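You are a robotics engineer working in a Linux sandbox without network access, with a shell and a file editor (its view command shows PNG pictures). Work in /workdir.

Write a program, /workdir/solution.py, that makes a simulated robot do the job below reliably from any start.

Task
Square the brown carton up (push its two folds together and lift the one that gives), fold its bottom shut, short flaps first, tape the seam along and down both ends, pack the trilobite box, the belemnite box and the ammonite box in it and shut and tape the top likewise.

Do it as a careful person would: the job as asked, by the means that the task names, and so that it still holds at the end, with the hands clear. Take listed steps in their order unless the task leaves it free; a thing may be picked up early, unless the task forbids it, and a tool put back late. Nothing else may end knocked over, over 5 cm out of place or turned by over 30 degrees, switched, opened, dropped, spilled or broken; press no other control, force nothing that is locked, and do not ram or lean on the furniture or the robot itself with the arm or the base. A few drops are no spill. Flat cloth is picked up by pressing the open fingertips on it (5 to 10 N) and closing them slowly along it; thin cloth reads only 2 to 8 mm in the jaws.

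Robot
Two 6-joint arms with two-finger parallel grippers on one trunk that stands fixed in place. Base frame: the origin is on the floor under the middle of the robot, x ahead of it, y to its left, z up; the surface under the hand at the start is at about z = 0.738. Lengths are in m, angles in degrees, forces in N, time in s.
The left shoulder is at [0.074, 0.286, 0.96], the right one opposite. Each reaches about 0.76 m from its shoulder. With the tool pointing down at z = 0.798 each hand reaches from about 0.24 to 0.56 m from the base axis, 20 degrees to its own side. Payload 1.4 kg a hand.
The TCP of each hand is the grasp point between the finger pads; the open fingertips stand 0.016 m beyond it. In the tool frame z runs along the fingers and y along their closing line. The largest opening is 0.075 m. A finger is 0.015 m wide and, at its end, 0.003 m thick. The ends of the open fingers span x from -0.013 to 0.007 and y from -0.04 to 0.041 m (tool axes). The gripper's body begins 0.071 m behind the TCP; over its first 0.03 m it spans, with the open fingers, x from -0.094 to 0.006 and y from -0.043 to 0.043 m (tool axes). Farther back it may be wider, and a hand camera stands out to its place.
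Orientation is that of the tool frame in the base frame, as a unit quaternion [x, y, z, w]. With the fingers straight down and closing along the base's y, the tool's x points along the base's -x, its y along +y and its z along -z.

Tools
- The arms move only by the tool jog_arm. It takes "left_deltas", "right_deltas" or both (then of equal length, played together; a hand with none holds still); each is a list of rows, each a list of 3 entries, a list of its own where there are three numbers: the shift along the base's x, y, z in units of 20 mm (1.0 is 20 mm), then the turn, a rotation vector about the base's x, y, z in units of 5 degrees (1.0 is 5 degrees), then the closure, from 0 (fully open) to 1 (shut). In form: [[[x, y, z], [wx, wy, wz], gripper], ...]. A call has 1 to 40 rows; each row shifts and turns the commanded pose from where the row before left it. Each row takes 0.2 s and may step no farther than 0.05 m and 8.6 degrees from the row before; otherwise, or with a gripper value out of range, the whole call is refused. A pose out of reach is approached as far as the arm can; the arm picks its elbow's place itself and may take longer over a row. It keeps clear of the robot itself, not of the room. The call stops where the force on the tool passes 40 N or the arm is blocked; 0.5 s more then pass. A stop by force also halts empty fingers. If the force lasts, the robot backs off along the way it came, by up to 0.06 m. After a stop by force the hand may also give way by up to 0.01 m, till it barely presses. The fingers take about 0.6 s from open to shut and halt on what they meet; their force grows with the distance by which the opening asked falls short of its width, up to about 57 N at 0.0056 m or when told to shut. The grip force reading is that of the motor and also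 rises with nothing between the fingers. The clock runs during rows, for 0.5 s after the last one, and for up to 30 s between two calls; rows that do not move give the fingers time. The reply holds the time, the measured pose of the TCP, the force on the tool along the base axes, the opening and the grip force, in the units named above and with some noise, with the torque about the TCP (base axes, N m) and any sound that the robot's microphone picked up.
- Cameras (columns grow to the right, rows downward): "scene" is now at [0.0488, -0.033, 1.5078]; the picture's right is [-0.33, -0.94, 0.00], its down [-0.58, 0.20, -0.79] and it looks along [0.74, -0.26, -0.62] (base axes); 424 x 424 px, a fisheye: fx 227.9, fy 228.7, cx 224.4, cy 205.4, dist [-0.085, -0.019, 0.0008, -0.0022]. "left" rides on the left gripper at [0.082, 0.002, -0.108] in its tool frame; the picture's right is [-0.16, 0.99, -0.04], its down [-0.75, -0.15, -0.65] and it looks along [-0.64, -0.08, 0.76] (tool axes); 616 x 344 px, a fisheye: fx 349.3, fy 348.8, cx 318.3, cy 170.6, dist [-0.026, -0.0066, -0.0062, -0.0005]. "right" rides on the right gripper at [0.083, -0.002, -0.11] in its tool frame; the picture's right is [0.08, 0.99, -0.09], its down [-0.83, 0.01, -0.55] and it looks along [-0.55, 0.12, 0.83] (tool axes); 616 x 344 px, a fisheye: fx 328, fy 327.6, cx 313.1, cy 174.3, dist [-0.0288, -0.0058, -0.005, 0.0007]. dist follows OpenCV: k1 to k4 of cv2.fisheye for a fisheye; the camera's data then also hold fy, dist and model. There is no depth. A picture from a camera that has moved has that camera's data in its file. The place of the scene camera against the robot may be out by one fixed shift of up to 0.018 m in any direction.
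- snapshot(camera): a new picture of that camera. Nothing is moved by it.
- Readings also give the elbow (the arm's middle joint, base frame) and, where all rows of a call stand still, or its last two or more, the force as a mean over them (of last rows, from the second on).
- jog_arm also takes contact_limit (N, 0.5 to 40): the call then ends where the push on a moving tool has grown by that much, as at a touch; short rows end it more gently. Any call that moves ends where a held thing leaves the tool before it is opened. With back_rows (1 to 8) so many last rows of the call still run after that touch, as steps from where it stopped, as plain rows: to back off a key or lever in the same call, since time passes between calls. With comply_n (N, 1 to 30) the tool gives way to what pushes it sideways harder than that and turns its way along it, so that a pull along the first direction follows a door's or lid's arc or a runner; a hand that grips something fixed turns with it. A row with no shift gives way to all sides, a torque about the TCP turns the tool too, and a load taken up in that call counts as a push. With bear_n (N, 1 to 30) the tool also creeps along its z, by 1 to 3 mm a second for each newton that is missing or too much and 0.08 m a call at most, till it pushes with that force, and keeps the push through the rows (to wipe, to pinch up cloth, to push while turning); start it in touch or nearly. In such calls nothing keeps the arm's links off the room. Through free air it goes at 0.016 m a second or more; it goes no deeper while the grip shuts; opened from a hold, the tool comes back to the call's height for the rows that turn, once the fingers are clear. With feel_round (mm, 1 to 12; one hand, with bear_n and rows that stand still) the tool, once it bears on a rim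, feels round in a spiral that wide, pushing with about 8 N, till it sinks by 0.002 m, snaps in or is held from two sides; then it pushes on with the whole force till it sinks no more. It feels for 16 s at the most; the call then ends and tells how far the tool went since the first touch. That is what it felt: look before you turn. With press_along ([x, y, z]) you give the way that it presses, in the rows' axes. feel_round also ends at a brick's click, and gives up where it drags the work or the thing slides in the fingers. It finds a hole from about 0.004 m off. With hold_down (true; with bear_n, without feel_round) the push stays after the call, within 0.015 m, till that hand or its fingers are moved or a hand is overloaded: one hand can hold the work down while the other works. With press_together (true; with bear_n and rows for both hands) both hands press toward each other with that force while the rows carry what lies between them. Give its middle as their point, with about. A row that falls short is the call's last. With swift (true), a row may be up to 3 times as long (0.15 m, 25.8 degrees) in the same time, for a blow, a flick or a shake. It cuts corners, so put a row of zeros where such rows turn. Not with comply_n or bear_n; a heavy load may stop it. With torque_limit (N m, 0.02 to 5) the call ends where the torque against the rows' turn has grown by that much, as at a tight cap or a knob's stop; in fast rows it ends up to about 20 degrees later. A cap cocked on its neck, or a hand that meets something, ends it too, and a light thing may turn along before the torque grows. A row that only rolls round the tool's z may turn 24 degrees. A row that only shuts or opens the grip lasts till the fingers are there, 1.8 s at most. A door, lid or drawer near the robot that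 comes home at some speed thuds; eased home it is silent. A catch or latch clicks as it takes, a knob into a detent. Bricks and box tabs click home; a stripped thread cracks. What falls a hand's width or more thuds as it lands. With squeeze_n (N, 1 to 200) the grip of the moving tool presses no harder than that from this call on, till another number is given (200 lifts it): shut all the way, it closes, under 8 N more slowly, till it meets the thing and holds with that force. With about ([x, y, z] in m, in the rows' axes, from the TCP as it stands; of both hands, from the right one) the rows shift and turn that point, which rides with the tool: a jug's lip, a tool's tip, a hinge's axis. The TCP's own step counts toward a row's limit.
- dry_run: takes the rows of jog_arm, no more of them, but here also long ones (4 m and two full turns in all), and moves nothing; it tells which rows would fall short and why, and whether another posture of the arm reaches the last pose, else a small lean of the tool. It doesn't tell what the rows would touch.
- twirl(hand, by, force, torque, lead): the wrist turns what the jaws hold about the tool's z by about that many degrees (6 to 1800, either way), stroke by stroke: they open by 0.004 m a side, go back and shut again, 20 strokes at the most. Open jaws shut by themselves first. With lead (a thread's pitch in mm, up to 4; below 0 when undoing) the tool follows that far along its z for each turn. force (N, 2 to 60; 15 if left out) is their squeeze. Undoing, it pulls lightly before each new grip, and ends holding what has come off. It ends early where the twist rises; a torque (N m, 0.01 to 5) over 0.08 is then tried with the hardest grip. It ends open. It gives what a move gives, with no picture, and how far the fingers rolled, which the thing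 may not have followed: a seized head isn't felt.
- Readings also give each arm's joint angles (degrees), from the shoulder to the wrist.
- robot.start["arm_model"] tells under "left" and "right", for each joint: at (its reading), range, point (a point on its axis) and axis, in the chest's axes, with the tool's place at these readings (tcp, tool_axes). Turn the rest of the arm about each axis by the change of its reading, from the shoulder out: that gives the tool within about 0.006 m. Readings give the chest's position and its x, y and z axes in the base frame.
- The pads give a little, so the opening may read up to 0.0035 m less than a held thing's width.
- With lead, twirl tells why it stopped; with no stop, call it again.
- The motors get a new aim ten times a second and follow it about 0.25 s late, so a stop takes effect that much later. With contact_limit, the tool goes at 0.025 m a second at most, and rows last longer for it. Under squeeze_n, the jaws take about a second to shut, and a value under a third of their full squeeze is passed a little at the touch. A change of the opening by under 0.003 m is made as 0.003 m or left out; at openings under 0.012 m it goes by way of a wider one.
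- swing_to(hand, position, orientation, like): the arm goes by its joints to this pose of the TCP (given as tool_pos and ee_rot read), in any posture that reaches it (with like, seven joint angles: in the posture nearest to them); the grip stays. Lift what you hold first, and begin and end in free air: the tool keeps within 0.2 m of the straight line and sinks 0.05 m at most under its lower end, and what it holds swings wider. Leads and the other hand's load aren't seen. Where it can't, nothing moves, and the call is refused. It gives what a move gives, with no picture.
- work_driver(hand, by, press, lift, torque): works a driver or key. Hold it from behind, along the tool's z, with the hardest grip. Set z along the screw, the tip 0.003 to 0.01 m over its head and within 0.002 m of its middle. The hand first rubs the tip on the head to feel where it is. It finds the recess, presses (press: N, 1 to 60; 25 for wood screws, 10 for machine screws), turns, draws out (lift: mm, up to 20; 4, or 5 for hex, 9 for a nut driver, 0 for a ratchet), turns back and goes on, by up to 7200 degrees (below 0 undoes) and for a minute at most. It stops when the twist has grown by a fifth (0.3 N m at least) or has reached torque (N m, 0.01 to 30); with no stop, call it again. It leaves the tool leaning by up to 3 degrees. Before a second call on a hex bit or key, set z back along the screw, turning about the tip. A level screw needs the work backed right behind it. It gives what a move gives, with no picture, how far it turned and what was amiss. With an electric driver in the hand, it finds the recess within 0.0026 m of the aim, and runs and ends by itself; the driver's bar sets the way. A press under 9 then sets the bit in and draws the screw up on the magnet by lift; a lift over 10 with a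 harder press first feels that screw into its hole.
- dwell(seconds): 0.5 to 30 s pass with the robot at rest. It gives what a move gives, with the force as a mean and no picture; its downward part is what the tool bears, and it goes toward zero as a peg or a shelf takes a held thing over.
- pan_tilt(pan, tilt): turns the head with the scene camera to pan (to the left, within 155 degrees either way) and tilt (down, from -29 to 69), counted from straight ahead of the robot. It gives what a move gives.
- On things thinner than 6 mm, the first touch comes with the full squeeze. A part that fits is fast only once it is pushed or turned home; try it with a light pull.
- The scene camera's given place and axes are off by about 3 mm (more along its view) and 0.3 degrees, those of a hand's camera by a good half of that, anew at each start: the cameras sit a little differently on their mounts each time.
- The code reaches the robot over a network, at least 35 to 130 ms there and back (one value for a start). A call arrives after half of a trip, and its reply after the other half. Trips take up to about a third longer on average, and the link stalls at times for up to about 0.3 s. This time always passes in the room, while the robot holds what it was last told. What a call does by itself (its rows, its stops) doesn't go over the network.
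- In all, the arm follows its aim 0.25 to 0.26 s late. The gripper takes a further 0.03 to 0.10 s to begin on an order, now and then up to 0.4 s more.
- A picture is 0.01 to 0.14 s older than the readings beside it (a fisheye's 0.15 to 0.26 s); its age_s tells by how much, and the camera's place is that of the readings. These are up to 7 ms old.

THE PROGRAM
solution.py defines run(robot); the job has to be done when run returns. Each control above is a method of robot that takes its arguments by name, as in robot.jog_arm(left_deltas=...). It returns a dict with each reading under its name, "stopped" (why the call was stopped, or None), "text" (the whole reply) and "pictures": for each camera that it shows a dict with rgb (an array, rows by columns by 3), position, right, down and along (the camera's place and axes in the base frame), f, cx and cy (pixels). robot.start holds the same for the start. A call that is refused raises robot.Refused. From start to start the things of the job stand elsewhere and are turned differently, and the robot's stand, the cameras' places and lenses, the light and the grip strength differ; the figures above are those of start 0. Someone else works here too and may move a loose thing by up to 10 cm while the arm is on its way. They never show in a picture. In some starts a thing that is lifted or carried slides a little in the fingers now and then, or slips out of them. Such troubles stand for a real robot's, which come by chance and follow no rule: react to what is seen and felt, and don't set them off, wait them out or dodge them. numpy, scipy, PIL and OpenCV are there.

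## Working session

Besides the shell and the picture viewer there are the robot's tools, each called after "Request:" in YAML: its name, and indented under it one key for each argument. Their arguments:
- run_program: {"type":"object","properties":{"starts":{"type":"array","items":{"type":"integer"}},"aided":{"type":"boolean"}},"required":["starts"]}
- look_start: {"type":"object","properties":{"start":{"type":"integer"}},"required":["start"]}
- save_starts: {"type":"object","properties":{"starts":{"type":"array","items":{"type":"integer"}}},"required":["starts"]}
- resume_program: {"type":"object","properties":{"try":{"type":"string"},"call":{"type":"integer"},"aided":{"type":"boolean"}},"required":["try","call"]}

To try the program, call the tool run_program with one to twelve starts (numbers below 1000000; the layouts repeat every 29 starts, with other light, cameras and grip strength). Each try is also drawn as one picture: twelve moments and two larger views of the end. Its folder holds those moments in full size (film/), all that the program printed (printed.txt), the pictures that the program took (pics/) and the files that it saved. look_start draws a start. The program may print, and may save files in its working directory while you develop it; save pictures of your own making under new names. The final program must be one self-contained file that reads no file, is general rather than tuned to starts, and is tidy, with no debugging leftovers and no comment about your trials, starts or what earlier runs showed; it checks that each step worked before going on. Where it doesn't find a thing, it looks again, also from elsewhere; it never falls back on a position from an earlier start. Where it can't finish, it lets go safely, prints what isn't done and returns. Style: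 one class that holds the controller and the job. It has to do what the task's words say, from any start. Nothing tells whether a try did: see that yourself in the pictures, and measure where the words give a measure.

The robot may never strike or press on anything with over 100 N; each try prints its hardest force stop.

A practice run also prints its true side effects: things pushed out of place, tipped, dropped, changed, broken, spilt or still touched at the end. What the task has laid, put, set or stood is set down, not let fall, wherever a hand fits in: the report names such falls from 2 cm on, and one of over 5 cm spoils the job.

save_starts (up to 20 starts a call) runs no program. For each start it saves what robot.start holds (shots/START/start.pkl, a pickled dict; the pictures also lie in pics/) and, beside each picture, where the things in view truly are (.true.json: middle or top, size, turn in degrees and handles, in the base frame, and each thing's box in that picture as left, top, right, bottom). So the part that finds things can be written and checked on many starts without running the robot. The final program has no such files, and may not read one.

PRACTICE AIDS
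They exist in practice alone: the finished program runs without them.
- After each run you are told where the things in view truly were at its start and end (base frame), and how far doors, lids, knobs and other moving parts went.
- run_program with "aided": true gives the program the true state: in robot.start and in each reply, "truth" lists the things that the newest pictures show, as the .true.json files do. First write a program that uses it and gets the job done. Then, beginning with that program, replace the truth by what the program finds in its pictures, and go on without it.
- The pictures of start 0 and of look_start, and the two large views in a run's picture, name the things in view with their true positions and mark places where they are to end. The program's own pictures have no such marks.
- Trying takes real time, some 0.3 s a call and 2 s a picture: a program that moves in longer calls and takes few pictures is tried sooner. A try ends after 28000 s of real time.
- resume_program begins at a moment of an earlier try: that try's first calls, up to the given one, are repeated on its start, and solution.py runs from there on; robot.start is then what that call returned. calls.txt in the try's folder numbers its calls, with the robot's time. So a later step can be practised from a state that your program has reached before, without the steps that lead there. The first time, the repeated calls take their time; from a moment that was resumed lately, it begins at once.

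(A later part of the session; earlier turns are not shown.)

```bash
cd /workdir && for r in 2905 2906; do grep -B2 -A1 "^  note \[" runs/106_start$r/log.txt | cut -c1-220; echo; done
```

```text
174 t346 travel<is_taped r [483,-387,977] e[-2,2,-5] w75 q[-12,27,67,80,78,-113] 
  # 176 right 
  note [0.772,0.62,0.673,0.678,0.708,0.644,0.674,0.646,0.648,0.671,0.692,0.679,0.705,0.699,0.709,0.745,0.738]
177 t350 release_flaps<tape_end l [408,-176,913] e[3,0,7] w45 q[51,33,88,2,75,-10] 
--
234 t466 travel<is_taped r [501,-375,978] e[-3,3,-4] w74 q[-9,30,62,80,79,-113] 
  # 236 right  C=[427,-213,860,-161,90]
  note [0.723,0.585,0.638,0.643,0.638,0.67,0.622,0.643,0.658,0.688,0.692,0.697,0.698,0.666,0.709,0.72,0.753]
237 t469 release_flaps<tape_end l [410,-172,913] e[1,-1,7] w45 q[51,32,89,1,76,-9] 
--
253 t502 travel<is_taped r [445,-394,979] e[-4,2,-3] w75 q[-17,20,76,78,71,-108] 
  # 255 right 
  note [0.192,0.2,0.098,0.188,0.182,0.204,0.133,0.218,0.219,0.114,0.129,0.146,0.15,0.157,0.147,0.148,0.113]
  seen [479,-217] 1 moved 44  q0.97 err[5,1]0
--
436 t789 travel<is_taped r [449,-406,909] e[-5,3,-6] w75 q[-15,27,81,72,78,-112] 
  # 438 right 
  note [0.628,0.663,0.67,0.663,0.691,0.544,0.693,0.671,0.668,0.672,0.684,0.683,0.674,0.675,0.685,0.689,0.691]
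439 t792 release_flaps<tape_end l [397,-179,844] e[2,1,5] w45 q[52,39,95,-11,75,-10] 
--
499 t902 travel<is_taped r [454,-400,911] e[-1,3,-4] w75 q[-17,24,85,68,73,-114] 
  # 501 right  C=[421,-224,791,6,90]
  note [0.651,0.675,0.701,0.664,0.676,0.62,0.684,0.67,0.698,0.711,0.707,0.721,0.687,0.701,0.706,0.696,0.677]
502 t905 release_flaps<tape_end l [416,-170,843] e[0,0,5] w45 q[49,40,92,-7,70,-15] 

204 t394 travel<is_taped r [515,-411,980] e[-1,2,-3] w75 q[-10,35,57,81,87,-113] 
  # 206 right 
  note [0.577,0.521,0.533,0.538,0.566,0.736,0.687,0.695,0.665,0.648,0.668,0.684,0.695,0.725,0.716,0.754,0.752]
207 t397 release_flaps<tape_end l [396,-218,915] e[6,-5,8] w45 q[59,41,77,7,97,2]  C=[412,-264,858,28,90]
--
270 t525 travel<is_taped r [510,-409,981] e[0,4,-1] w75 q[-13,34,57,82,80,-113] 
  # 272 right 
  note [0.504,0.523,0.532,0.555,0.523,0.283,0.142,0.138,0.216,0.209,0.171,0.106,0.149,0.197,0.287,0.688,0.831]
274 t536 travel<check_gun r [342,-695,854] e[-3,-2,2] w68 q[-67,44,76,56,64,105] 
--
309 t604 travel<is_taped r [525,-394,979] e[0,2,-4] w75 q[-10,36,54,82,82,-113] 
  # 311 right 
  note [0.471,0.529,0.53,0.512,0.531,0.682,0.718,0.713,0.717,0.716,0.732,0.738,0.72,0.714,0.714,0.727,0.762]
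312 t608 release_flaps<tape_end l [409,-218,914] e[-1,-5,8] w45 q[53,44,70,12,77,-13] 
--
510 t944 travel<is_taped r [470,-444,913] e[-3,2,-3] w75 q[-19,36,67,79,78,-112] 
  # 512 right 
  note [0.582,0.594,0.609,0.617,0.642,0.558,0.618,0.627,0.624,0.607,0.624,0.651,0.629,0.634,0.684,0.689,0.662]
513 t948 release_flaps<tape_end l [416,-222,847] e[6,-3,8] w45 q[54,50,75,1,79,-12] 
--
571 t1062 travel<is_taped r [439,-445,913] e[-2,2,-2] w74 q[-23,29,78,75,72,-112] 
  # 573 right 
  note [0.38,0.564,0.552,0.557,0.549,0.703,0.668,0.648,0.619,0.629,0.622,0.643,0.616,0.62,0.644,0.658,0.646]
574 t1066 release_flaps<tape_end l [422,-213,850] e[6,0,11] w46 q[50,51,72,6,69,-20] 
```

```bash
cd /workdir && cat src/q_pack.py src/m_motion.py
```

```text
    # ------------------------------------------------------------------ the boxes

    def hold_ease(self, hand, name, holds):
        """The ease of these holds on a box and of lifting it."""
        ease = np.min([self.ease(hand, *box_pose(holds, above), touch=("table", "board", *self.boxes), opening=0.056, **{name: []})
                       for above in (0, 0.065)], 0)
        return np.minimum(ease, 0.3 + ease / 4) - np.abs(holds[..., 4]) / 70

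    def slot(self):
        """The pose in which the next box is set down in the carton."""
        along, tilt = self.slots[0]
        lid = at(self.carton, -0.015, along, 2 * CARD + BOX_HEIGHT + abs(tilt) / 3000)
        return box_pose(np.r_[lid, self.carton[3], tilt, HOLDS[STRAIGHT][0, 5:]])

    def free_places(self, name):
        """Places between the arms where a box can stand, on the felt or within the board's rim."""
        places = grid(np.arange(0.23, 0.55, 0.02), np.arange(-0.14, 0.17, 0.02), [self.table], range(0, 180, 20))
        outline, (middle, axes, half) = CORNERS[1::2] * [0.04, 0.025, 0.01], self.obstacles["board"][0]
        within = (half - np.abs((at_all(places, outline) - middle) @ axes))[..., :2].min((1, 2)) > 0.018
        outline = np.vstack([outline, border(0.04, 0.025, 0.01, 3)])
        things, felt = self.room(places, outline, name, "board")
        free = (things > 0.02) & (within | (felt > 0.015) & (self.room(places, outline, name)[0] > 0.018))
        return (places + np.outer(BOX_HEIGHT + BOARD_HEIGHT * within, [0, 0, 1, 0]))[free]

    def plan_box(self, name):
        """The hand and its hold for a box; and a hold on the table, if the right hand can't take it as it has to go in."""
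        holds = HOLDS + np.r_[self.boxes[name], 0, 0, 0]
        takes = {hand: self.hold_ease(hand, name, holds) for hand in SIDE}
        straight = takes["right"] - 9 * ~STRAIGHT
        options = [(straight.max() + 0.1, "right", holds[straight.argmax()], None)]
        if straight.max() > 0.12:
            return options[0]
        places = self.free_places(name)[:, None] @ np.eye(4, 7)
        onward = self.hold_ease("right", name, places + HOLDS[STRAIGHT]).max(1)
        fair = np.nonzero(onward > onward.max() - 0.3)[0]
        places, onward = (values[fair[::len(fair) // 250 + 1]] for values in (places, onward))
        for hand in SIDE:
            picks = np.repeat(np.argsort(-takes[hand])[:8], 2)
            puts = places + HOLDS[picks] * [0, 0, 0, 0, 0, 1, 1] + np.arange(len(picks))[:, None] % 2 * [0, 0, 0, 180, 0, 0, 0]
            ease = np.broadcast_arrays(takes[hand][picks], self.hold_ease(hand, name, puts), onward[:, None])
            ease = np.min(ease, 0) + sum(ease) / 20 - np.linalg.norm((places - holds[0])[..., :2], axis=-1) / 4
            where, pick = np.unravel_index(ease.argmax(), ease.shape)
            options.append((ease.max(), hand, holds[picks[pick]], puts[where, pick]))
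        return max(options, key=lambda option: option[0])

    def find_box(self, name):
        """Look for a box from the head, with the arms out of the way, and then the carton too."""
        for out, nearer in ((45, 0), (80, 0), (80, 0.07)):
            if nearer:
                self.shove(self.spot - [nearer, 0, 0, 0])
            self.rest(*SIDE, out=out)
            view = self.look()
            self.track(view)
            found = self.spot_boxes(view, np.array([0.45, -0.1, self.table + BOX_HEIGHT]), 0.55, 0.0015)
            for other in set(found) & set(self.boxes):
                lid = found[other]
                if box_distance(lid[:3] - 0.03 * Z, self.obstacles["board"][0]) < 0:
                    lid[:3] = ground(view, project(view, lid[:3]), lid[2] + BOARD_HEIGHT)
                self.set_box(other, lid)
            place = found[name] if name in found else self.spot_fallen_box(view, name, self.on_table(view, self.places(0.008, [0], IDEAL + [0, 0.1, 0, 0], 0.42)))
            if place is not None:
                return self.set_box(name, place)
        raise Trouble(f"the {name} box isn't to be seen")

    def take_box(self, name, hand, hold):
        """Look at a box from close by and pick it up; False if that didn't work."""
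        self.closure[hand] = 0.0
        self.travel({hand: box_pose(hold, 0.065)})
        view = self.look(hand)
        place = self.spot_boxes(view, hold[:3], 0.08, 0.0007).get(name)
        if place is None:
            place = self.spot_fallen_box(view, name, self.places(0.005, [0], hold, 0.06))
        if place is None:
            self.find_box(name)
            return False
        place[3] = hold[3] + wrap(place[3] - hold[3], 180)
        self.set_box(name, place)
        if apart(place - hold[:4]) > 0.02:
            return False
        hold, self.closure[hand] = np.r_[place, hold[4:]], 1 - 0.066 / OPENING
        self.move(hand, box_pose(hold, 0.027))
        self.settle(hand, within=0.002, tries=2)
        self.move(hand, box_pose(hold), step=0.01)
        balls = np.c_[at(place, grid([-0.024, 0.024], [-0.009, 0.009], [-0.018])), [0.018] * 4]
        if not self.pick_up(hand, name, (0.03, 0.058), BOX_WEIGHT, balls[:, :3].mean(0), balls, 25):
            return False
        self.nudge(hand, 0.05 * Z, step=0.015)
        return True

    def stow(self, name):
        """Set the box in the right hand down in the carton; the near flap passes between the hand and its camera."""
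        for aside, to_floor in ((0, True), (0, True), (0.008, True), (-0.008, True), (0, False), (0, False)):
            axes = frame(self.carton)[1]
            inward = axes @ [0.007, -0.5 * self.slots[0][0], 0]
            p, own = self.slot()
            self.travel({"right": (p + inward + 0.185 * Z, own)})
            if self.track() > 0.015:
                continue
            p, own = self.slot()
            way = [(p + aside * axes[:, 1] + share * inward + height * Z, own) for share, height in ((1, 0.175), (0.5, 0.11), (0, 0.04))]
            self.move("right", way[0])
            self.settle("right", within=0.003, tries=2)
            self.move("right", *way[1:], step=0.02)
            if self.miss("right")[2] < 0.012:
                self.settle("right", within=0.003, tries=2)
                if self.lower(0.022) and self.lower(0.018) or not to_floor:
                    self.let_go("right", self.width("right") + 0.007)
                    self.move("right", (self.aimed("right", TIP)[0] - 0.025 * own[:, 2], own), *way[1::-1], step=0.02)
                    return
            self.move("right", *way[::-1], step=0.02)
        raise Trouble(f"the {name} box doesn't go into the carton")

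    def lower(self, by):
        """Lower the right hand; False if it is held up."""
        self.nudge("right", -by * Z, -Z, step=0.008)
        return self.miss("right")[2] < 0.012

    def look_inside(self, name):
        """Look into the carton with the right hand's camera: how far along it a box lies, or None."""
        self.track()
        p, self.closure["right"] = at(self.carton, 0, -0.025, UPRIGHT + FLAP + 0.04), 0.0
        self.travel({"right": (p, self.stance("right", [p], squeeze_axes(1, self.carton[3] + 90, 12, 0))[0])})
        view, floor = self.look("right"), grid(np.arange(-0.055, 0.066, 0.002), np.arange(-0.096, 0.097, 0.002), [0.045])
        card = np.median(sample(view["tint"], project(view, at(self.carton, grid([0.066], np.linspace(-0.09, 0.09, 19), [0.04, 0.06])))), 0)
        shares = sample(paint(view["tint"] - card + CARD_TINT, name) * view["clear"], project(view, at(self.carton, floor)))
        self.note("inside", *[sample(paint(view["tint"] - card + CARD_TINT, k) * view["clear"], project(view, at(self.carton, floor))).mean().item() for k in SPECIMENS])
        return shares @ floor[:, 1] / shares.sum() if shares.mean() > 0.012 else None

    def pack(self, name):
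        """Set a box down in the carton, by way of the table if need be, and see that it is there."""
        self.shove(self.spot, 0.035)
        for _ in range(14):
            ease, hand, hold, relay = self.plan_box(name)
            for aside in (0.05, 0.09):
                if ease < 0:
                    self.shove(self.choose_spot(hold, np.linalg.norm(self.spot[:2] - hold[:2]) + aside))
                    ease, hand, hold, relay = self.plan_box(name)
            self.rest(MATE[hand])
            with suppress(Slip):
                if not self.take_box(name, hand, hold):
                    continue
                if relay is not None:
                    self.put_down(hand, *box_pose(relay), TIP)
                    self.set_box(name, relay[:4])
                    continue
                self.stow(name)
            along = self.look_inside(name) if hand == "right" else None
            if along is not None:
                self.slots.remove(min(self.slots, key=lambda slot: abs(slot[0] - along)))
                del self.boxes[name]
                return
            self.find_box(name)
        raise Trouble(f"the {name} box can't be packed")

    def peek(self, camera="scene"):
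        pass

    def note(self, *what):
        pass

    # ------------------------------------------------------------------ the job

    def steps(self):
        def shutting(side):
            return [(f"folding the {side}", self.fold_flaps), (f"taping the {side} from one end", self.tape_first_end),
                    (f"taping the {side} from the other end", partial(self.tape_end, 90))]

        return [("finding the things", self.survey), ("making room", self.make_room), ("squaring the carton up", self.square_up),
                ("turning its bottom up", self.stand_up), *shutting("bottom"),
                ("tipping the carton over", self.lay_down), ("standing it upright", self.stand_up),
                *[(f"packing the {name} box", partial(self.pack, name)) for name in SPECIMENS],
                *shutting("top"), ("putting the tape gun back", lambda: self.carry_gun(self.gun_home))]

    def withdraw(self):
        """Put back what is held, let go of the carton and take the hands away."""
        for hand in SIDE:
            with suppress(Trouble, self.robot.Refused):
                self.nudge(hand, TCP)
                if hand in self.taken:
                    self.put_down(hand, *self.taken[hand][2])
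                else:
                    self.jaws(hand, max(self.width(hand), 0.03))
                    self.nudge(hand, 0.02 * Z - 0.04 * self.aim[hand][1][:, 2])
                self.rest(hand)

    def work(self):
        """Do the steps in turn. After trouble, take the hands away, look again and take the step up anew."""
        steps, troubles = self.steps(), []
        while steps and len(troubles) < 3:
            try:
                if troubles and self.spot is not None:
                    self.track()
                steps[0][1]()
                steps, troubles = steps[1:], []
            except (Trouble, self.robot.Refused) as trouble:
                troubles.append(trouble)
            if troubles or not steps:
                self.withdraw()
        if steps:
            print(f"Stopped: {troubles[0]}. Not done: {', '.join(name for name, _ in steps)}.")


def run(robot):
    Packer(robot).work()
class Trouble(Exception):
    """A step could not be done."""


class Slip(Trouble):
    """A thing has slipped out of the fingers."""


class Packer:
    def __init__(self, robot):
        self.robot = robot
        self.reading = robot.start
        self.offset = {hand: np.zeros(6) for hand in SIDE}
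        self.shift = {hand: np.zeros(3) for hand in SIDE}
        self.load = {hand: (0.0, TCP) for hand in SIDE}
        self.closure = {hand: 0.0 for hand in SIDE}
        self.cargo = {hand: () for hand in SIDE}
        self.bracket = {hand: np.zeros(3) for hand in SIDE}
        self.obstacles = {"stand": BODY}
        self.sight, self.table, self.brown, self.light = np.zeros(3), 0.74, 0.35, 0.6
        self.form = Form("flat", UPENDED, (0, 0, 0, 0), 0.0)
        self.carton = self.gun = self.green = self.felt = self.bare = self.backdrop = None
        self.spot = self.parking = self.gun_home = None
        self.face, self.boxes, self.taken, self.slots = 1, {}, {}, list(SLOTS)
        self.sent, self.goal, self.slack, self.aim, self.barred = {}, {}, {}, {}, []
        for hand in SIDE:
            self.resync(hand)

    # ------------------------------------------------------------------ motion

    def call(self, name, **arguments):
        reply = getattr(self.robot, name)(**arguments)
        if "left_tool_pos" in reply:
            self.reading = reply
        return reply

    def joints(self, hand):
        return np.delete(np.array(self.reading[hand + "_joint angles"], float), 2)

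    def width(self, hand):
        return self.reading[hand + "_grip_width"]

    def torques(self, hand, q, push=TCP, point=TIP):
        """Joint torques from the arm's own weight, and from its load and its push at a point of the tool."""
        p, axes, points, hinges = forward(hand, q)
        centres = np.array([points[1:3].mean(0), points[2:4].mean(0), points[4], points[4] + 0.035 * axes[:, 2],
                            p + axes @ [-0.04, 0, -0.09]])
        weights = np.triu(np.ones((6, 6)))[:, 1:] * [12.8, 9.8, 4.4, 3.4, 7.4]
        own = np.cross(weights @ centres - weights.sum(1)[:, None] * points, -Z)
        weight, centre = self.load[hand]
        outer = np.cross(p + axes @ centre - points, -weight * Z) - np.cross(p + axes @ point - points, push)
        return (own * hinges).sum(1), (outer * hinges).sum(1)

    def true_pose(self, hand, q):
        p, axes = forward(hand, q + self.offset[hand] + FLEX * sum(self.torques(hand, q)))[:2]
        return p + self.shift[hand], axes

    def pose(self, hand, point=TCP):
        """Where a point of the tool truly is, and the tool's axes."""
        p, axes = self.true_pose(hand, self.joints(hand))
        return p + axes @ point, axes

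    def aimed(self, hand, point=TCP):
        p, axes = self.aim[hand][:2]
        return p + axes @ point, axes

    def resync(self, hand):
        self.sent[hand] = np.array(self.reading[hand + "_tool_pos"]), from_quaternion(self.reading[hand + "_ee_rot"])
        self.goal[hand], self.slack[hand] = self.joints(hand), np.zeros(6)
        self.aim[hand] = (*self.pose(hand), np.zeros(3), TIP)

    def recover(self, hand):
        """After a stop the commanded pose isn't known: command the pose in which the hand is."""
        self.resync(hand)
        try:
            self.call("swing_to", hand=hand, position=list(self.reading[hand + "_tool_pos"]),
                      orientation=list(self.reading[hand + "_ee_rot"]), like=list(self.reading[hand + "_joint angles"]))
        except self.robot.Refused:
            pass

    def margin(self, hand, p, axes, point=TCP):
        """Degrees left to the nearest joint limit in these poses."""
        return joint_margin(inverse(hand, p - axes @ point - self.shift[hand], axes) - self.offset[hand])

    def balls(self, hand, p, axes, opening):
        centres, radii = arm_balls(hand, p - self.shift[hand], axes, opening, self.cargo[hand])
        return centres + self.shift[hand], radii

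    def gaps(self, hand, p, axes, opening=0.0, other=False, touch=(), close=3, **instead):
        """Room between the arm in these poses and the obstacles and the other arm. The fingertips may come closer, and touch some."""
        centres, radii = self.balls(hand, p, axes, opening)
        worth = np.clip(0.12 / np.linalg.norm(centres - (p + axes @ TIP)[..., None, :], axis=-1), 1, close)
        room = {}
        for name, boxes in {**self.obstacles, **instead}.items():
            if boxes:
                gaps = (np.min([box_distance(centres, box) for box in boxes], 0) - radii) * worth
                room[name] = gaps[..., 8 * (name in touch):].min(-1)
        if other:
            theirs, sizes = self.balls(MATE[hand], *other[:2], self.width(MATE[hand]))
            apart = (centres ** 2).sum(-1)[..., None] - 2 * centres @ theirs.T + (theirs ** 2).sum(-1)
            room["arm"] = (np.sqrt(np.abs(apart)) - radii[:, None] - sizes).min((-1, -2))
        return room

    def ease(self, hand, p, axes, point=TIP, touch=("table", "carton"), **more):
        """How comfortable poses are: below 0 they can't be taken, at 1 there is room to spare."""
        p = p - axes @ point
        axes = np.broadcast_to(axes, p.shape + (3,))
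        ease = np.minimum(self.margin(hand, p, axes) / 15, 1)
        able = ease > -0.5
        if able.any():
            room = np.min(list(self.gaps(hand, p[able], axes[able], touch=touch, **more).values()), 0)
            ease[able] = np.minimum(ease[able], room / 0.025)
        ease[~able] -= 5
        for position, turn in self.barred:
            ease -= 0.4 * (np.linalg.norm(p - position, axis=-1) < 0.09) * ((axes * turn).sum((-1, -2)) > 2.97)
        return ease

    def stance(self, hand, positions, liked, point=TIP, **more):
        """The tool axes, near those that are liked, in which all these positions are easiest; and that ease."""
        ease = self.ease(hand, np.array(positions)[:, None], TILTS @ liked, point, **more).min(0)
        best = np.argmax(np.minimum(ease, 0.25 + ease / 4) - TILTED / 70)
        return TILTS[best] @ liked, ease[best]

    def reachable(self, hand, p, axes, point):
        """The axes, tilted no more than need be, with which a point of the tool gets to a position."""
        for _ in range(25):
            if self.margin(hand, p, axes, point) > 1.5:
                break
            axes = least(NUDGES @ axes, -self.margin(hand, p, NUDGES @ axes, point))
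        return axes

    def wanted_joints(self, hand, aim):
        """The readings that belong to an aim, and how far the motors give under its forces."""
        q = inverse(hand, aim[0] - self.shift[hand], aim[1])
        own, outer = self.torques(hand, q, *aim[2:])
        return q - self.offset[hand] - FLEX * (own + outer), COMPLIANCE * outer

    def bows(self, hand, *ends):
        """Ever wider ways between two poses, by evenly turning joints, as positions and axes."""
        t, top = np.linspace(0, np.pi, 37)[:, None], max(p[2] for p, _ in ends)
        for level, rise, back in BOWS:
            lifted = [np.r_[p[:2], max(p[2], top + level)] for p, _ in ends]
            q0, q1 = (inverse(hand, p - self.shift[hand], end[1]) for p, end in zip(lifted, ends))
            plain, turns = map(np.array, zip(*[forward(hand, q)[:2] for q in q0 + (q1 - q0) * (1 - np.cos(t)) / 2]))
            bow = plain + self.shift[hand] + np.sin(t) * (rise * Z + back * unit((shoulder(hand) - plain) * [1, 1, 0]))
            path = np.vstack([np.linspace(ends[0][0], bow[0], 5, False), bow, np.linspace(bow[-1], ends[1][0], 6)[1:]])
            turns = np.vstack([[ends[0][1]] * 5, turns, [ends[1][1]] * 5])
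            yaw, bend = (inverse(hand, path - self.shift[hand], turns) - self.offset[hand]).T[[0, 3]]
            relief = np.minimum(0.7 * lack(np.max([*bend[[0, -1]], JOINT_HIGH[3] - 10]), bend), 40)
            yield path, rot("z", SIDE[hand] * yaw) @ rot("y", -relief) @ rot("z", -SIDE[hand] * yaw) @ turns

    def route(self, hand, p, axes, other):
        """Aims that lead to a pose in a bow that clears the obstacles."""
        opening, options = max(self.width(hand), (1 - self.closure[hand]) * OPENING), []
        for path, turns in self.bows(hand, self.aim[hand][:2], (p, axes)):
            room = np.array([*self.gaps(hand, path, turns, opening, other, close=1.4).values(), self.margin(hand, path, turns) / 200 + 0.012])
            wanted = np.min([room[:, end, None] + np.linalg.norm(path - path[end], axis=1) / 8 for end in (0, -1)], 0)
            options.append(((np.minimum(wanted, 0.035) - room).max() + len(options) / 4000, path, turns))
            if options[-1][0] < 0.008:
                break
        _, path, turns = min(options, key=lambda option: option[0])
        q = inverse(hand, path - self.shift[hand], turns)
        spins = [np.linalg.norm(turn_of(b @ a.T)) for a, b in zip(turns, turns[1:])]
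        rows = np.max([np.linalg.norm(np.diff(path, axis=0), axis=1) * 175, spins, np.abs(np.diff(q, axis=0)).max(1)], 0)
        rows = np.r_[0, np.cumsum(rows + 1e-6)] / (5 if self.load[hand][0] else 6.7)
        t = np.linspace(0, 1, int(rows[-1]) + 3)[1:]
        q = np.transpose([np.interp((t - np.sin(2 * np.pi * t) / 25) * rows[-1], rows, joint) for joint in q.T])
        return [(p + self.shift[hand], axes, TCP, TIP) for p, axes in (forward(hand, row)[:2] for row in q)]

    def command(self, hand, aim):
        """The pose to send for an aim: past it by what the joints give and by their friction."""
        q, give = self.wanted_joints(hand, aim)
        goal = q - give / max(1, np.abs(give).max() / 18)
        change = goal - self.goal[hand]
        self.slack[hand] += np.minimum(np.abs(change) / 0.25, 1) * (np.sign(change) * FRICTION - self.slack[hand])
        self.goal[hand], self.aim[hand] = goal, aim
        return forward(hand, np.clip(goal + self.slack[hand], JOINT_LOW, JOINT_HIGH))[:2]

    def play(self, paths, **options):
        """Run the hands' aims together; False if the robot stopped short."""
        rows = {hand: [] for hand in paths}
        for i in range(max(map(len, paths.values()))):
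            steps = {}
            for hand, path in paths.items():
                p, axes = self.command(hand, path[min(i, len(path) - 1)])
                steps[hand] = (p - self.sent[hand][0]) / 0.02, turn_of(axes @ self.sent[hand][1].T) / 5
                self.sent[hand] = p, axes
            parts = int(max(max(np.linalg.norm(d) / 2.45, np.linalg.norm(w) / 1.69) for d, w in steps.values())) + 1
            for hand, (d, w) in steps.items():
                rows[hand] += [[(d / parts).tolist(), (w / parts).tolist(), float(self.closure[hand])]] * parts
        for i in range(0, len(rows[hand]), 40):
            reply = self.call("jog_arm", **{hand + "_deltas": rows[hand][i:i + 40] for hand in paths}, **options)
            short = SIDE if reply["stopped"] else paths if any("out of reach" in key for key in reply) else ()
            pressing = {hand: [self.aim[hand]] for hand in short if hand not in paths and self.aim[hand][2].any()}
            for hand in short:
                self.recover(hand)
            if pressing:
                self.play(pressing)
            for hand, (name, width, _) in self.taken.items():
                if self.width(hand) < 0.6 * width or "left the tool" in str(reply["stopped"]):
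                    self.let_go(hand, OPENING)
                    raise Slip(f"the {name} slips out of the fingers")
            if short:
                return False
        return True

    def sweep(self, stops, point=TIP, step=0.03, turn=6.0, **options):
        """Lead a point of each hand's tool straight through its (position, axes[, push]) stops, the hands in step."""
        paths = {hand: [self.aim[hand]] for hand in stops}
        for together in zip(*stops.values()):
            starts = [(p + axes @ point, axes, push) for p, axes, push, _ in (path[-1] for path in paths.values())]
            legs = np.array([[stop[0] - p, turn_of(stop[1] @ axes.T), (stop[2] if len(stop) > 2 else TCP) - push]
                             for stop, (p, axes, push) in zip(together, starts)])
            count = int((np.linalg.norm(legs, axis=-1) / [step, turn, 3]).max() - 1e-6) + 1
            for t in np.arange(1, count + 1) / count:
                for hand, (p, axes, push), (shift, spin, more) in zip(paths, starts, legs * t):
                    axes = self.reachable(hand, p + shift, turn_by(spin) @ axes, point)
                    paths[hand].append((p + shift - axes @ point, axes, push + more, point))
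        return self.play({hand: path[1:] for hand, path in paths.items()}, **options)

    def move(self, hand, *stops, **options):
        return self.sweep({hand: stops}, **options)

    def nudge(self, hand, by, push=TCP, point=TIP, **options):
        p, axes = self.aimed(hand, point)
        return self.move(hand, (p + by, axes, push), point=point, **options)

    def travel(self, goals, point=TIP):
        """Take a point of each hand's tool through free air to a position, with these axes."""
        goals = {hand: (p, self.reachable(hand, p, axes, point)) for hand, (p, axes) in goals.items()}
        for within in (0.018, 0.03, 0.03):
            paths = {hand: self.route(hand, p - axes @ point, axes, len(goals) == 1 and self.aim[MATE[hand]])
                     for hand, (p, axes) in goals.items()}
            if self.play(paths) and all(np.linalg.norm(self.miss(hand)) < within for hand in goals):
                return
            for hand in goals:
                self.recover(hand)
                self.nudge(hand, 0.04 * Z)
        self.barred += goals.values()
        raise Trouble("the arm's way is blocked")

    def rest(self, *hands, out=35):
        """Take hands to the side, out of the scene camera's way."""
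        self.travel({hand: (shoulder(hand) + rot("z", -out * SIDE[hand]) @ [0.27, 0, 0.03],
                            rot("z", -out * SIDE[hand]) @ rot("y", -15) @ DOWN) for hand in hands})

    def jaws(self, hand, opening, **options):
        self.closure[hand] = float(np.clip(1 - opening / OPENING, 0, 1))
        self.play({hand: [self.aim[hand]]}, **options)

    def miss(self, hand, point=TIP):
        return self.pose(hand, point)[0] - self.aimed(hand, point)[0]

    def settle(self, *hands, point=TIP, within=0.0015, tries=3):
        """Work off what friction leaves between aim and pose, in free air."""
        for _ in range(tries):
            late = [hand for hand in hands if np.linalg.norm(self.miss(hand, point)) > within]
            if not late:
                return
            for hand in late:
                error = self.wanted_joints(hand, self.aim[hand])[0] - self.joints(hand)
                slack = self.slack[hand]
                onward = np.where(error * slack > 0, slack + error * [1, 1, 1, 0.6, 0.6, 0.6], np.sign(error) * FRICTION * 0.8)
                self.slack[hand] = np.where(np.abs(error) > [0.1, 0.1, 0.12, 0.2, 0.2, 0.4], np.clip(onward, -3, 3), slack)
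            self.play({hand: [self.aim[hand]] for hand in late})
```

```bash
cd /workdir && for d in runs/09[1-9]_* runs/10*_*; do [ -f $d/log.txt ] && grep -H "left the tool" $d/log.txt | sed 's/runs\///; s/\/log.txt//' | awk '{print $1,$2,$3,$4,$5}' ; done | awk '{split($1,a,/[_:]/); k=a[2]" "$3; if(!(k in s)){s[k]=1; print}}'; ls runs | wc -l
```

```text
093_start2030: STOP row 4 (right
093_start2031: STOP row 9 (left
093_start2035: STOP row 24 (right
093_start2050: STOP row 5 (left
094_start2040: STOP row 5 (right
094_start2041: STOP row 1 (right
101_start2034: STOP row 5 (right
101_start2034: SWING 391 left stopped
106_start2906: STOP row 5 (right
161
```

```bash
cd /workdir && cat src/o_carton.py
```

```text
    # ------------------------------------------------------------------ the carton between two fingertips

    def grasp(self):
        return HUGS[self.form.rim if self.form.posture == "standing" else self.form.posture]

    def outline(self):
        x, y, _ = np.abs([centre + (CORNERS * half) @ axes.T for centre, axes, half in carton_shape(self.form)]).max((0, 1))
        return np.vstack([border(x, y, 0.008, 7), CORNERS[1::2] * [x, y, 0.008]])

    def contact(self, hand, place, half, gap=0.0):
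        """Where a fingertip is at this gap from the card, of which a wide one leads upward, and the way it presses."""
        way = -Z if self.form.posture == "flat" and half < 0.15 else SIDE[hand] * frame(place)[1][:, 1]
        return at(place, -SIDE[hand] * half * Y) - min(gap, 0.027) * way + lack(0.027, gap) * Z, way

    def hug(self, half, *stops, trims=None, step=0.02, turn=6.0):
        """Lead both fingertips through stops: the place between them, the hands' axes, their gap to the card, their force."""
        paths = {hand: [] for hand in SIDE}
        for place, axes, gap, force in stops:
            for hand, path in paths.items():
                p, way = self.contact(hand, place, half, gap)
                path.append((p + (trims[hand] * Z if trims else 0), axes[hand], force * way))
        return self.sweep(paths, step=step, turn=turn)

    def flank(self, half, place, axes, gap=0.04):
        """Bring the shut fingertips near the card and look; return by how much the carton's place differs."""
        before, self.closure = self.carton, {hand: 1.0 for hand in SIDE}
        contacts = {hand: self.contact(hand, place, half, gap) for hand in SIDE}
        self.travel({hand: (p + 0.025 * (1 + way[2]) * Z, axes[hand]) for hand, (p, way) in contacts.items()})
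        self.track()
        return self.carton - before

    def feel_table(self):
        """Touch the felt with both fingertips, to learn their heights."""
        stops = {}
        for hand in SIDE:
            p, axes = self.aimed(hand, TIP)
            low = np.r_[p[:2], self.table + np.abs(axes[2, :2]) @ [0.006, 0.003]]
            stops[hand] = [(low + 0.006 * Z, axes), (low - 0.002 * Z, axes, -3 * Z)]
        self.sweep(stops, step=0.006)
        for hand in SIDE:
            self.shift[hand] = self.shift[hand] - np.clip(self.miss(hand)[2] - 0.001, -0.008, 0.008) * Z
        self.sweep({hand: own[:1] for hand, own in stops.items()})

    def plan_shove(self, goal):
        """The squeeze that takes the carton nearest to a goal: its ease, half its width, the places and hands' axes on the way."""
        way, shape, (*size, height, _) = goal - self.carton, carton_shape(self.form), self.grasp()
        t = np.linspace(0, 1, int(max(abs(way[3]) / 10, np.linalg.norm(way[:2]) / 0.025)) + 2)[:, None]
        courses = [self.carton + way * np.minimum(t * [k, k, 1, j], 1) - np.minimum(2 - np.abs(4 * t - 2), 1) * [back, aside, 0, 0]
                   for back, aside in ((0, 0), (0.025, 0), (0, 0.025), (0.025, 0.025), (0.045, 0)) for k, j in ((1, 1), (2.5, 1), (1, 2.5))]
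        places = least(courses, [lack(self.room(own, self.outline(), "carton")[0], 0.02).sum() + i / 3000 for i, own in enumerate(courses)])
        best = -np.inf, -1, None, None
        for quarter in range(4):
            first, half = wrap(self.carton[3] + 90 * quarter), size[1 - quarter % 2]
            own = places + [0, 0, height, first - self.carton[3]]
            own = own[np.cumprod(np.abs(own[:, 3] - 5) < 68) > 0]
            if len(own) < 2 or quarter % 2 and (self.form.posture == "lying" or shears(self.form)):
                continue
            axes, eases = {}, {}
            for hand, side in SIDE.items():
                twist = own[:, 3:] + SQUEEZES[:, 0] - SQUEEZES[:, 4] * (own[:, 3:] - first)
                axes[hand], eases[hand] = squeeze_axes(side, twist, *SQUEEZES[:, 1:4].T), np.ones(twist.shape)
                if self.form.posture == "flat":
                    eases[hand][axes[hand][..., 2, 2] > -0.77] = -1
                for i, place in enumerate(own):
                    alive = eases[hand][i] > -0.1
                    eases[hand][i:, alive] = np.minimum(eases[hand][i, alive], self.ease(
                        hand, self.contact(hand, place, half, 0.003)[0], axes[hand][i, alive], carton=placed(places[i], shape)))
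            both = np.min([ease.max(1) for ease in eases.values()], 0)
            scores = t[:len(own), 0] * (1 + abs(way[3]) / 90) + 0.5 * both - 6 * lack(both, 0.2)
            last = scores[1:].argmax() + 1
            if scores[last] > best[0]:
                picks = {hand: np.argmax(np.minimum(eases[hand][last], 0.6) - np.abs(SQUEEZES[:, 1]) / 400
                                         + (axes[hand][0] * self.aim[hand][1]).sum((1, 2)) / 20) for hand in SIDE}
                best = scores[last], both[last], half, [(own[i], {hand: axes[hand][i, picks[hand]] for hand in SIDE}) for i in range(last + 1)]
        return best[1:]

    def draw_in(self):
        """With one fingertip, bring the carton nearer to where both hands reach it."""
        (*size, height, force), flat, options = self.grasp(), self.form.posture == "flat", []
        for quarter, way in enumerate(rot("z", self.carton[3] + 90 * np.arange(4)) @ X):
            p = at(self.carton, height * Z) - (not flat) * (size[quarter % 2] + 0.02) * way
            gain = way @ unit([0.3, -0.1, self.table] - self.carton[:3])
            for hand in SIDE if gain > 0.3 and size[quarter % 2] else ():
                axes, ease = self.stance(hand, [p], rot("z", heading(p - shoulder(hand))) @ rot("y", -10) @ DOWN)
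                if ease > -0.1:
                    options.append((gain + ease, hand, p, axes, way))
        if not options:
            raise Trouble("the carton is out of reach")
        _, hand, p, axes, way = max(options, key=lambda option: option[0])
        self.closure[hand] = 1.0
        self.rest(MATE[hand])
        self.travel({hand: (p + 0.03 * Z, axes)})
        self.move(hand, *[(p + by * way, axes, -force * flat * Z) for by in (0, 0.055)], (p + 0.045 * way + 0.04 * Z, axes), step=0.01)
        self.set_carton(self.carton + np.r_[0.04 * way, 0])
        self.rest(hand)
        self.track()

    def shove(self, goal, within=0.02):
        """Move and turn the carton on the table until it is at a place."""
        for _ in range(12):
            if apart(goal - self.carton) < within:
                return
            for target in (goal, self.carton - [0.03, 0, 0, 0], np.r_[(self.carton + IDEAL)[:2] / 2, self.carton[2:]]):
                ease, half, stops = self.plan_shove(target)
                if ease > -0.1:
                    break
            else:
                self.draw_in()
                continue
            end = self.carton + stops[-1][0] - stops[0][0]
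            error = self.flank(half, *stops[0])
            if apart(error) < 0.03:
                stops = [(place + error * share, axes) for (place, axes), share in zip(stops, np.linspace(1, 0, len(stops)))]
                force = self.grasp()[3]
                self.hug(half, (*stops[0], 0.012, 0), (*stops[0], 0, 0), (*stops[0], 0, force), step=0.01)
                self.hug(half, *[(*stop, 0, force) for stop in stops + stops[-1:] * 2], *[(*stops[-1], gap, 0) for gap in (0, 0.02, 0.06)])
                self.set_carton(end)
                self.track()
        raise Trouble("the carton can't be brought into place")

    def choose_spot(self, thing=TCP, distance=0.0):
        """The place for the standing carton: near the ideal, with room to turn it and to swing it over, and so far from a thing."""
        places = self.places(0.01, [IDEAL[3]])
        outline = np.vstack([ring(0.01 * Z, 0.125, 24), ring(0.01 * Z, 0.05), ring(0.12 * Z, 0.17, 16)]) * [0.8, 1, 1]
        things, felt = self.room(places, outline, "carton", "gun")
        stretch, away = (np.linalg.norm(places[:, :2] - point[:2], axis=1) for point in (shoulder("left"), thing))
        return least(places, (places - IDEAL)[:, :2] ** 2 @ [32, 12] + 3 * lack(things, 0.05) + 8 * lack(things, 0.025)
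                     + 6 * lack(felt, 0.01) + 9 * lack(0.675, stretch) + 5 * lack(away, distance))

    def flat_place(self, *skip):
        """The place near its spot where the flat carton has room, and the left hand gets at its left fold."""
        places = self.places(0.01, range(-25, 11, 5), self.spot, 0.2)
        things, felt = self.room(places, np.vstack([self.outline(), grid([-0.03, 0.03], [-0.22, 0.2], [0.008])]), "carton", *skip)
        cost = (np.linalg.norm(places[:, :2] - at(self.spot, 0.01, -0.04, 0)[:2], axis=1) + np.abs(places[:, 3] + 15) / 400
                + 5 * lack(things, 0.025) + 4 * lack(felt, -0.03))
        places, cost = places[np.argsort(cost)[:900]], np.sort(cost)[:900]
        tips = at_all(places, np.array([[0, 0.14, 0.014], [0, 0.18, 0.006]]))
        ease = np.max([self.ease("left", tips, squeeze_axes(-1, places[:, 3:], pitch, lean), carton=[]).min(1)
                       for pitch in (-12, 0, 12) for lean in (28, 37)], 0)
        return least(places, cost + lack(ease, 0.3))

    def square_up(self):
        """Push the flat carton's folds together, lift the right one and bend it past square, so that it stays square."""
        goal = None
        for height in (0.0092, 0.0085, 0.01, 0.0075, 0.011, 0.006, 0.0125):
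            if self.form.posture != "flat":
                self.set_carton(np.r_[at(self.carton, 0, -SHORT / 2, 0), self.carton[3]], posture="flat")
                self.track()
            goal = self.flat_place() if goal is None else goal
            self.shove(goal, 0.018)
            if self.prise(height):
                self.overbend()
                if abs(self.form.skew) < 45:
                    return
        raise Trouble("the carton doesn't open")

    def prise(self, height):
        """Open the flat carton half way, with a fingertip at this height on its right fold; False if it stays flat."""
        place, half = self.carton, (LONG + SHORT) / 2
        axes = {hand: self.stance(hand, at(place, grid([0], -side * (half + np.array([0.002, 0.011])), [0.006])),
                                  squeeze_axes(side, place[3], 0, 31 - 4 * side), touch=("table", "carton", "board"))[0]
                for hand, side in SIDE.items()}
        if apart(self.flank(half, place, axes, 0.011)) > 0.006:
            return False
        self.feel_table()
        trims = {"left": -0.006, "right": height - 0.0005}
        for _ in range(4):
            self.hug(half, (place, axes, 0.009, 0), trims=trims, step=0.004)
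            self.settle("right", within=0.001, tries=2)
            self.hug(half, (place, axes, 0, 3), trims=trims, step=0.004)
            left, right = (self.pose(hand, TIP)[0][2] - self.table for hand in SIDE)
            shut = self.span()
            held = abs(shut - 2 * half) < 0.01 and left < 0.008 and right < height + 0.0035
            self.note(shut, left, right)
            if not held or abs(right - height) < 0.0016:
                break
            trims["right"] -= 0.6 * np.clip(right - height, -0.005, 0.005)
        if held:
            trims = {"left": -0.004, "right": trims["right"] - 0.008}
            self.set_carton(np.r_[at(place, 0, SHORT / 2, 0), place[3]], posture="lying", skew=-88)
            self.unfold(axes, trims, (6, 12), (10, 14), (12, 21), (15, 19), (20, 13), (27, 10), (35, 8), (42, 7), (50, 6))
            self.note(shut - self.span())
            if 0.018 < shut - self.span() < 0.05:
                self.unfold(axes, trims, *[(angle, 4) for angle in range(55, 96, 5)])
                return True
            self.unfold(axes, trims, (20, 4), (2, 3))
        self.hug(half, (place + [0, 0, 0.012, 0], axes, 0.01, 0), (place + [0, 0, 0.03, 0], axes, 0.01, 0))
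        self.set_carton(place, posture="flat")
        self.track()
        return False

    def span(self):
        return np.linalg.norm(self.pose("left", TIP)[0] - self.pose("right", TIP)[0])

    def unfold(self, axes, trims, *stages):
        """Follow the right fold through these angles, while pushing the folds together with these forces."""
        stops = {hand: [] for hand in SIDE}
        for angle, force in stages:
            left, _, right, _ = at(self.carton, folds(angle))
            stops["left"].append((left + trims["left"] * Z, axes["left"], force * (unit(right - left) * [1, 1, 0] - 0.08 * Z)))
            stops["right"].append((right + trims["right"] * Z, axes["right"], force * unit(left - right)))
        self.sweep(stops)

    def overbend(self):
        """With the right hand alone, bend the opened carton on as far as it goes, and let it spring back."""
        place, (_, axes), hand = self.carton, frame(self.carton), self.aim["right"][1]

        def stop(angle, along, onward=0.0):
            wall = axes @ rot("x", -angle)
            return (at(place, folds(angle)[2]), axes @ rot("x", -0.6 * np.clip(angle - 95, 0, 35)) @ axes.T @ hand,
                    wall @ [0, along, onward])

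        self.move("right", stop(95, 4, 1))
        p, own = self.aimed("left", TIP)
        self.move("left", (p + axes @ [0, 0.012, 0.006], own), (p + axes @ [0, 0.025, 0.07], own))
        self.set_carton(place, skew=0)
        self.rest("left")
        self.move("right", *[stop(angle, 4, 0.6) for angle in range(100, 131, 5)], *[stop(angle, 2.4, 1.4) for angle in (135, 140, 143, 146, 146)])
        self.move("right", stop(146, 3.5, 2.5))
        self.call("dwell", seconds=15)
        self.move("right", *[stop(angle, 1.5, 0.6) for angle in range(140, 85, -6)])
        self.nudge("right", 0.06 * Z, step=0.01)
        self.track()

    def plan_stand(self, place):
        """How easily the carton that lies here is stood up by its top flap; by which hand, through which poses, and where."""
        ways = grid(range(-60, 61, 10), np.arange(-0.06, 0.07, 0.02), (90, -90), (12, 20, 28))
        holds = rot("z", ways[:, 0]) @ rot("y", -90) @ rot("z", ways[:, 2]) @ DOWN
        arms = [0.013 - self.form.rim - FLAP, 0, SHORT + 1.5 * CARD] + ways[:, 1:2] * Y
        first, options = np.r_[at(place, self.form.rim - WALL / 2, 0, 0), place[3]], []
        *lower, upper = placed(place, carton_shape(self.form))
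        for turn in (0, -15, 15, -30, 30):
            goal, poses = self.spot + [0, 0, 0, turn], []
            last = np.r_[at(goal, -SHORT / 2 - CARD, 0, 0), goal[3]]
            for angle, rise in ((0, 0.005), (28, 0.005), (45, 0.02), (60, 0.02), (75, 0.02), (87, 0.016), (87, -0.007), (87, 0.045)):
                edge, axes = frame(first + (last - first) * min(angle / 75, 1))
                poses.append((edge + arms @ (axes @ rot("y", angle)).T + rise * Z, axes @ rot("y", np.maximum(angle, ways[:, 3])) @ holds))
            for hand in SIDE:
                ease = np.min([self.ease(hand, poses[0][0] - back * frame(first)[1][:, 0], poses[0][1], TCP, opening=opening, carton=sides)
                               for back, opening, sides in ((0, 0.04, lower), (0.045, 0.04, lower), (0, 0.09, [upper]))]
                              + [self.ease(hand, *pose, TCP, carton=[]) for pose in poses[1:]], 0)
                score = np.minimum(ease, 0.4 + ease / 5) - np.abs(ways) @ [1 / 500, 1.5, 0, 1 / 300] / 2 - abs(turn) / 200
                options.append((score.max(), hand, [(p[score.argmax()], axes[score.argmax()]) for p, axes in poses], goal))
        return max(options, key=lambda option: option[0])

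    def lying_place(self, turn):
        """The place with this heading, near its spot, where the lying carton has room."""
        places = self.places(0.01, [turn], self.spot, 0.12)
        things, felt = self.room(places, self.outline(), "carton")
        return least(places, np.linalg.norm((places - self.spot)[:, :2] * [2, 1], axis=1) + 8 * lack(things, 0.02) + 4 * lack(felt, -0.04))

    def stand_up(self):
        """Take the lying carton by its top flap and stand it on its far end."""
        for _ in range(7):
            if self.form.posture == "standing":
                return
            ease, hand, poses, goal = self.plan_stand(self.carton)
            if ease < 0.05:
                self.shove(max(map(self.lying_place, (-30, -15, 20, 35)), key=lambda place: self.plan_stand(place)[0]))
                _, hand, poses, goal = self.plan_stand(self.carton)
            before, flap, (p, axes) = self.carton, self.obstacles["carton"][3][0], poses[0]
            self.rest(MATE[hand])
            self.closure[hand] = 0.45
            self.travel({hand: (p - 0.045 * frame(before)[1][:, 0], axes)}, TCP)
            if self.track() > 0.02:
                continue
            self.move(hand, (p + self.obstacles["carton"][3][0] - flap, axes), point=TCP, step=0.012)
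            self.jaws(hand, 0, squeeze_n=12)
            self.move(hand, poses[1], point=TCP, step=0.012, turn=3)
            held = 0.0015 < self.width(hand) and self.move(hand, *poses[2:-1], point=TCP, step=0.009, turn=3, squeeze_n=30)
            self.jaws(hand, 0.03)
            self.nudge(hand, 0.052 * Z if held else -0.03 * frame(before)[1][:, 0], step=0.015)
            self.set_carton(goal, posture="standing", flaps=(0, 0, 0, 0))
            self.rest(hand)
            view = self.look()
            self.track(view)
            if not self.is_open(view):
                self.set_carton(before, posture="lying")
                self.track(view)
        raise Trouble("the carton can't be stood up")

    def lay_down(self):
        """Tip the upended carton over between two fingertips on its short walls, so that its open end faces the robot."""
        half = LONG / 2 + CARD
        arc = np.array([[-0.025, 0.11, 0], [-0.045, 0.14, 15], [-0.06, 0.157, 40], [-0.025, 0.146, 40], [0.01, 0.13, 40], [0.045, 0.097, 40]])
        options = grid(range(-70, -9, 15), range(-20, 41, 15), (30, 40, 52), (-30, 0, 30))
        for _ in range(5):
            self.shove(self.spot, 0.03)
            places, holds = np.array([np.r_[at(self.carton, x, 0, z), self.carton[3]] for x, z, _ in arc]), {}
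            turns = rot("z", self.carton[3]) @ rot("y", arc[:, 2])
            for hand, side in SIDE.items():
                own = rot("y", options[:, 0]) @ squeeze_axes(side, side * options[:, 1], 0, *options[:, 2:].T)
                ease = np.min([self.ease(hand, self.contact(hand, place, half, 0.002)[0], turn @ own,
                                         carton=placed(place, [(TCP, np.eye(3), np.array([0.13, half, 0.11]))]))
                               for place, turn in zip(places, turns)], 0)
                holds[hand] = least(own, np.abs(options - [-55, 20, 40, 0]).sum(1) / 400 - np.minimum(ease, 0.7))
                self.note(hand, ease.max())
            stances = [{hand: turn @ holds[hand] for hand in SIDE} for turn in turns]
            error = self.flank(half, places[0], stances[0])
            if apart(error) > 0.03:
                continue
            stops = list(zip(places + error, stances))
            self.hug(half, (*stops[0], 0.015, 0), (*stops[0], 0, 0), (*stops[0], 0, 9), step=0.01)
            self.hug(half, *[(*stop, 0, 9) for stop in stops[1:3]], step=0.009, turn=4)
            self.peek()
            self.hug(half, *[(*stop, 0, 9) for stop in stops[3:]], (*stops[-1], 0, 0), (*stops[-1], 0.025, 0), step=0.009)
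            self.set_carton(np.r_[at(self.carton, 0.04, 0, 0), self.carton[3]], posture="lying", rim=UPRIGHT)
            self.rest(*SIDE)
            view = self.look()
            self.track(view, posture="standing", flaps=(0, 0, 0, 0))
            if self.is_open(view):
                return
            self.track(view, rim=UPENDED, flaps=(90, 90, 90, 90))
            stripe = self.stripe(view, grid([0], np.linspace(-0.08, 0.08, 9), [UPENDED + CARD]))
            if (stripe > 0.5 * TAPED).sum() < 5 or not self.is_taped():
                return self.track(view, posture="lying", rim=UPRIGHT)
        raise Trouble("the carton can't be tipped over")
```

```bash
cd /workdir && for d in runs/0[789]*_* runs/10*_*; do [ -f $d/log.txt ] && grep -B4 "left the tool" $d/log.txt | grep -v "^  #\|^  seen\|^  note" | cut -c1-90 | awk -v d=${d#runs/} 'BEGIN{s=""} /STOP|SWING/{print d" | "s" || "$2,$3; s=""; next} /^[0-9]/{s=s" "$1":"$2":"$3}' ; done | cut -c1-220; ls runs | grep -c "^09[1-9]\|^10"
```

```text
082_start2035 |  129:t262:settle<pick_up 130:t263:jaws<pick_up 57.5:: 131:t265:r || row 29
085_start2035 |  155:t313:turn_gun_over 156:t314:settle<pick_up 157:t315:settle<pick_up 158:t318:jaws<pick_up || row 19
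093_start2030 |  418:t743:take_box<pack 419:t744:settle<pick_up 420:t745:settle<pick_up 421:t746:jaws<pick_up || row 4
093_start2031 |  382:t760:settle<pick_up 383:t761:settle<pick_up 384:t762:jaws<pick_up 385:t764:take_box<pack || row 9
093_start2035 |  166:t335:settle<pick_up 167:t336:settle<pick_up 168:t337:jaws<pick_up 169:t339:take_gun<lay_strip || row 24
093_start2035 |  283:t560:settle<pick_up 284:t561:settle<pick_up 285:t562:jaws<pick_up 286:t564:take_gun<lay_strip || row 30
093_start2035 |  523:t959:take_gun<lay_strip 524:t959:settle<pick_up 525:t960:settle<pick_up 526:t961:jaws<pick_up || row 4
093_start2050 |  287:t570:settle<pick_up 288:t571:jaws<pick_up 289:t572:take_box<pack 290:t577:travel<put_down || row 5
094_start2040 |  217:t405:take_gun<lay_strip 219:t416:travel<lay_strip || row 5
094_start2041 |  148:t295:travel<lay_strip 150:t297:roll<tape_wall || row 1
095_start2041 |  240:t455:settle<pick_up 241:t456:settle<pick_up 242:t457:jaws<pick_up 243:t459:take_gun<move_gun || row 1
096_start2040 |  314:t607:settle<pick_up 315:t608:settle<pick_up 316:t609:jaws<pick_up 317:t610:take_gun<move_gun || row 2
097_start2041 |  166:t330:travel<drag_gun 167:t332:drag_gun<move_gun 168:t336:jaws<drag_gun || row 8
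097_start2041 |  177:t356:travel<drag_gun 178:t357:drag_gun<move_gun || row 1
097_start2041 |  || 180 left
097_start2041 |  || 181 right
097_start2041 |  182:t365:jaws<drag_gun 182:t365:jaws<drag_gun || row 9
097_start2041 |  191:t385:travel<drag_gun 192:t386:drag_gun<move_gun 193:t391:jaws<drag_gun || row 6
097_start2041 |  202:t409:travel<drag_gun 203:t410:drag_gun<move_gun 204:t414:jaws<drag_gun || row 5
097_start2041 |  213:t432:travel<drag_gun 214:t434:drag_gun<move_gun 215:t437:jaws<drag_gun || row 5
097_start2041 |  224:t455:travel<drag_gun 225:t456:drag_gun<move_gun 226:t460:jaws<drag_gun || row 5
100_start2041 |  367:t727:travel<drag_gun 368:t728:drag_gun<carry_gun 369:t730:jaws<drag_gun || row 4
100_start2041 |  507:t1014:settle<pick_up 508:t1015:settle<pick_up 509:t1016:jaws<pick_up 510:t1017:take_gun || row 5
101_start2034 |  205:t403:take_gun<tape_end 206:t404:settle<pick_up 207:t405:jaws<pick_up 208:t407:take_gun<tape_end || row 5
101_start2034 |  386:t699:take_box<pack 387:t700:settle<pick_up 388:t700:settle<pick_up 389:t702:jaws<pick_up || row 4
101_start2034 |  || 391 left
106_start2906 |  138:t279:take_gun<tape_end 139:t280:settle<pick_up 140:t281:settle<pick_up 141:t282:jaws<pick_up || row 5
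50
```

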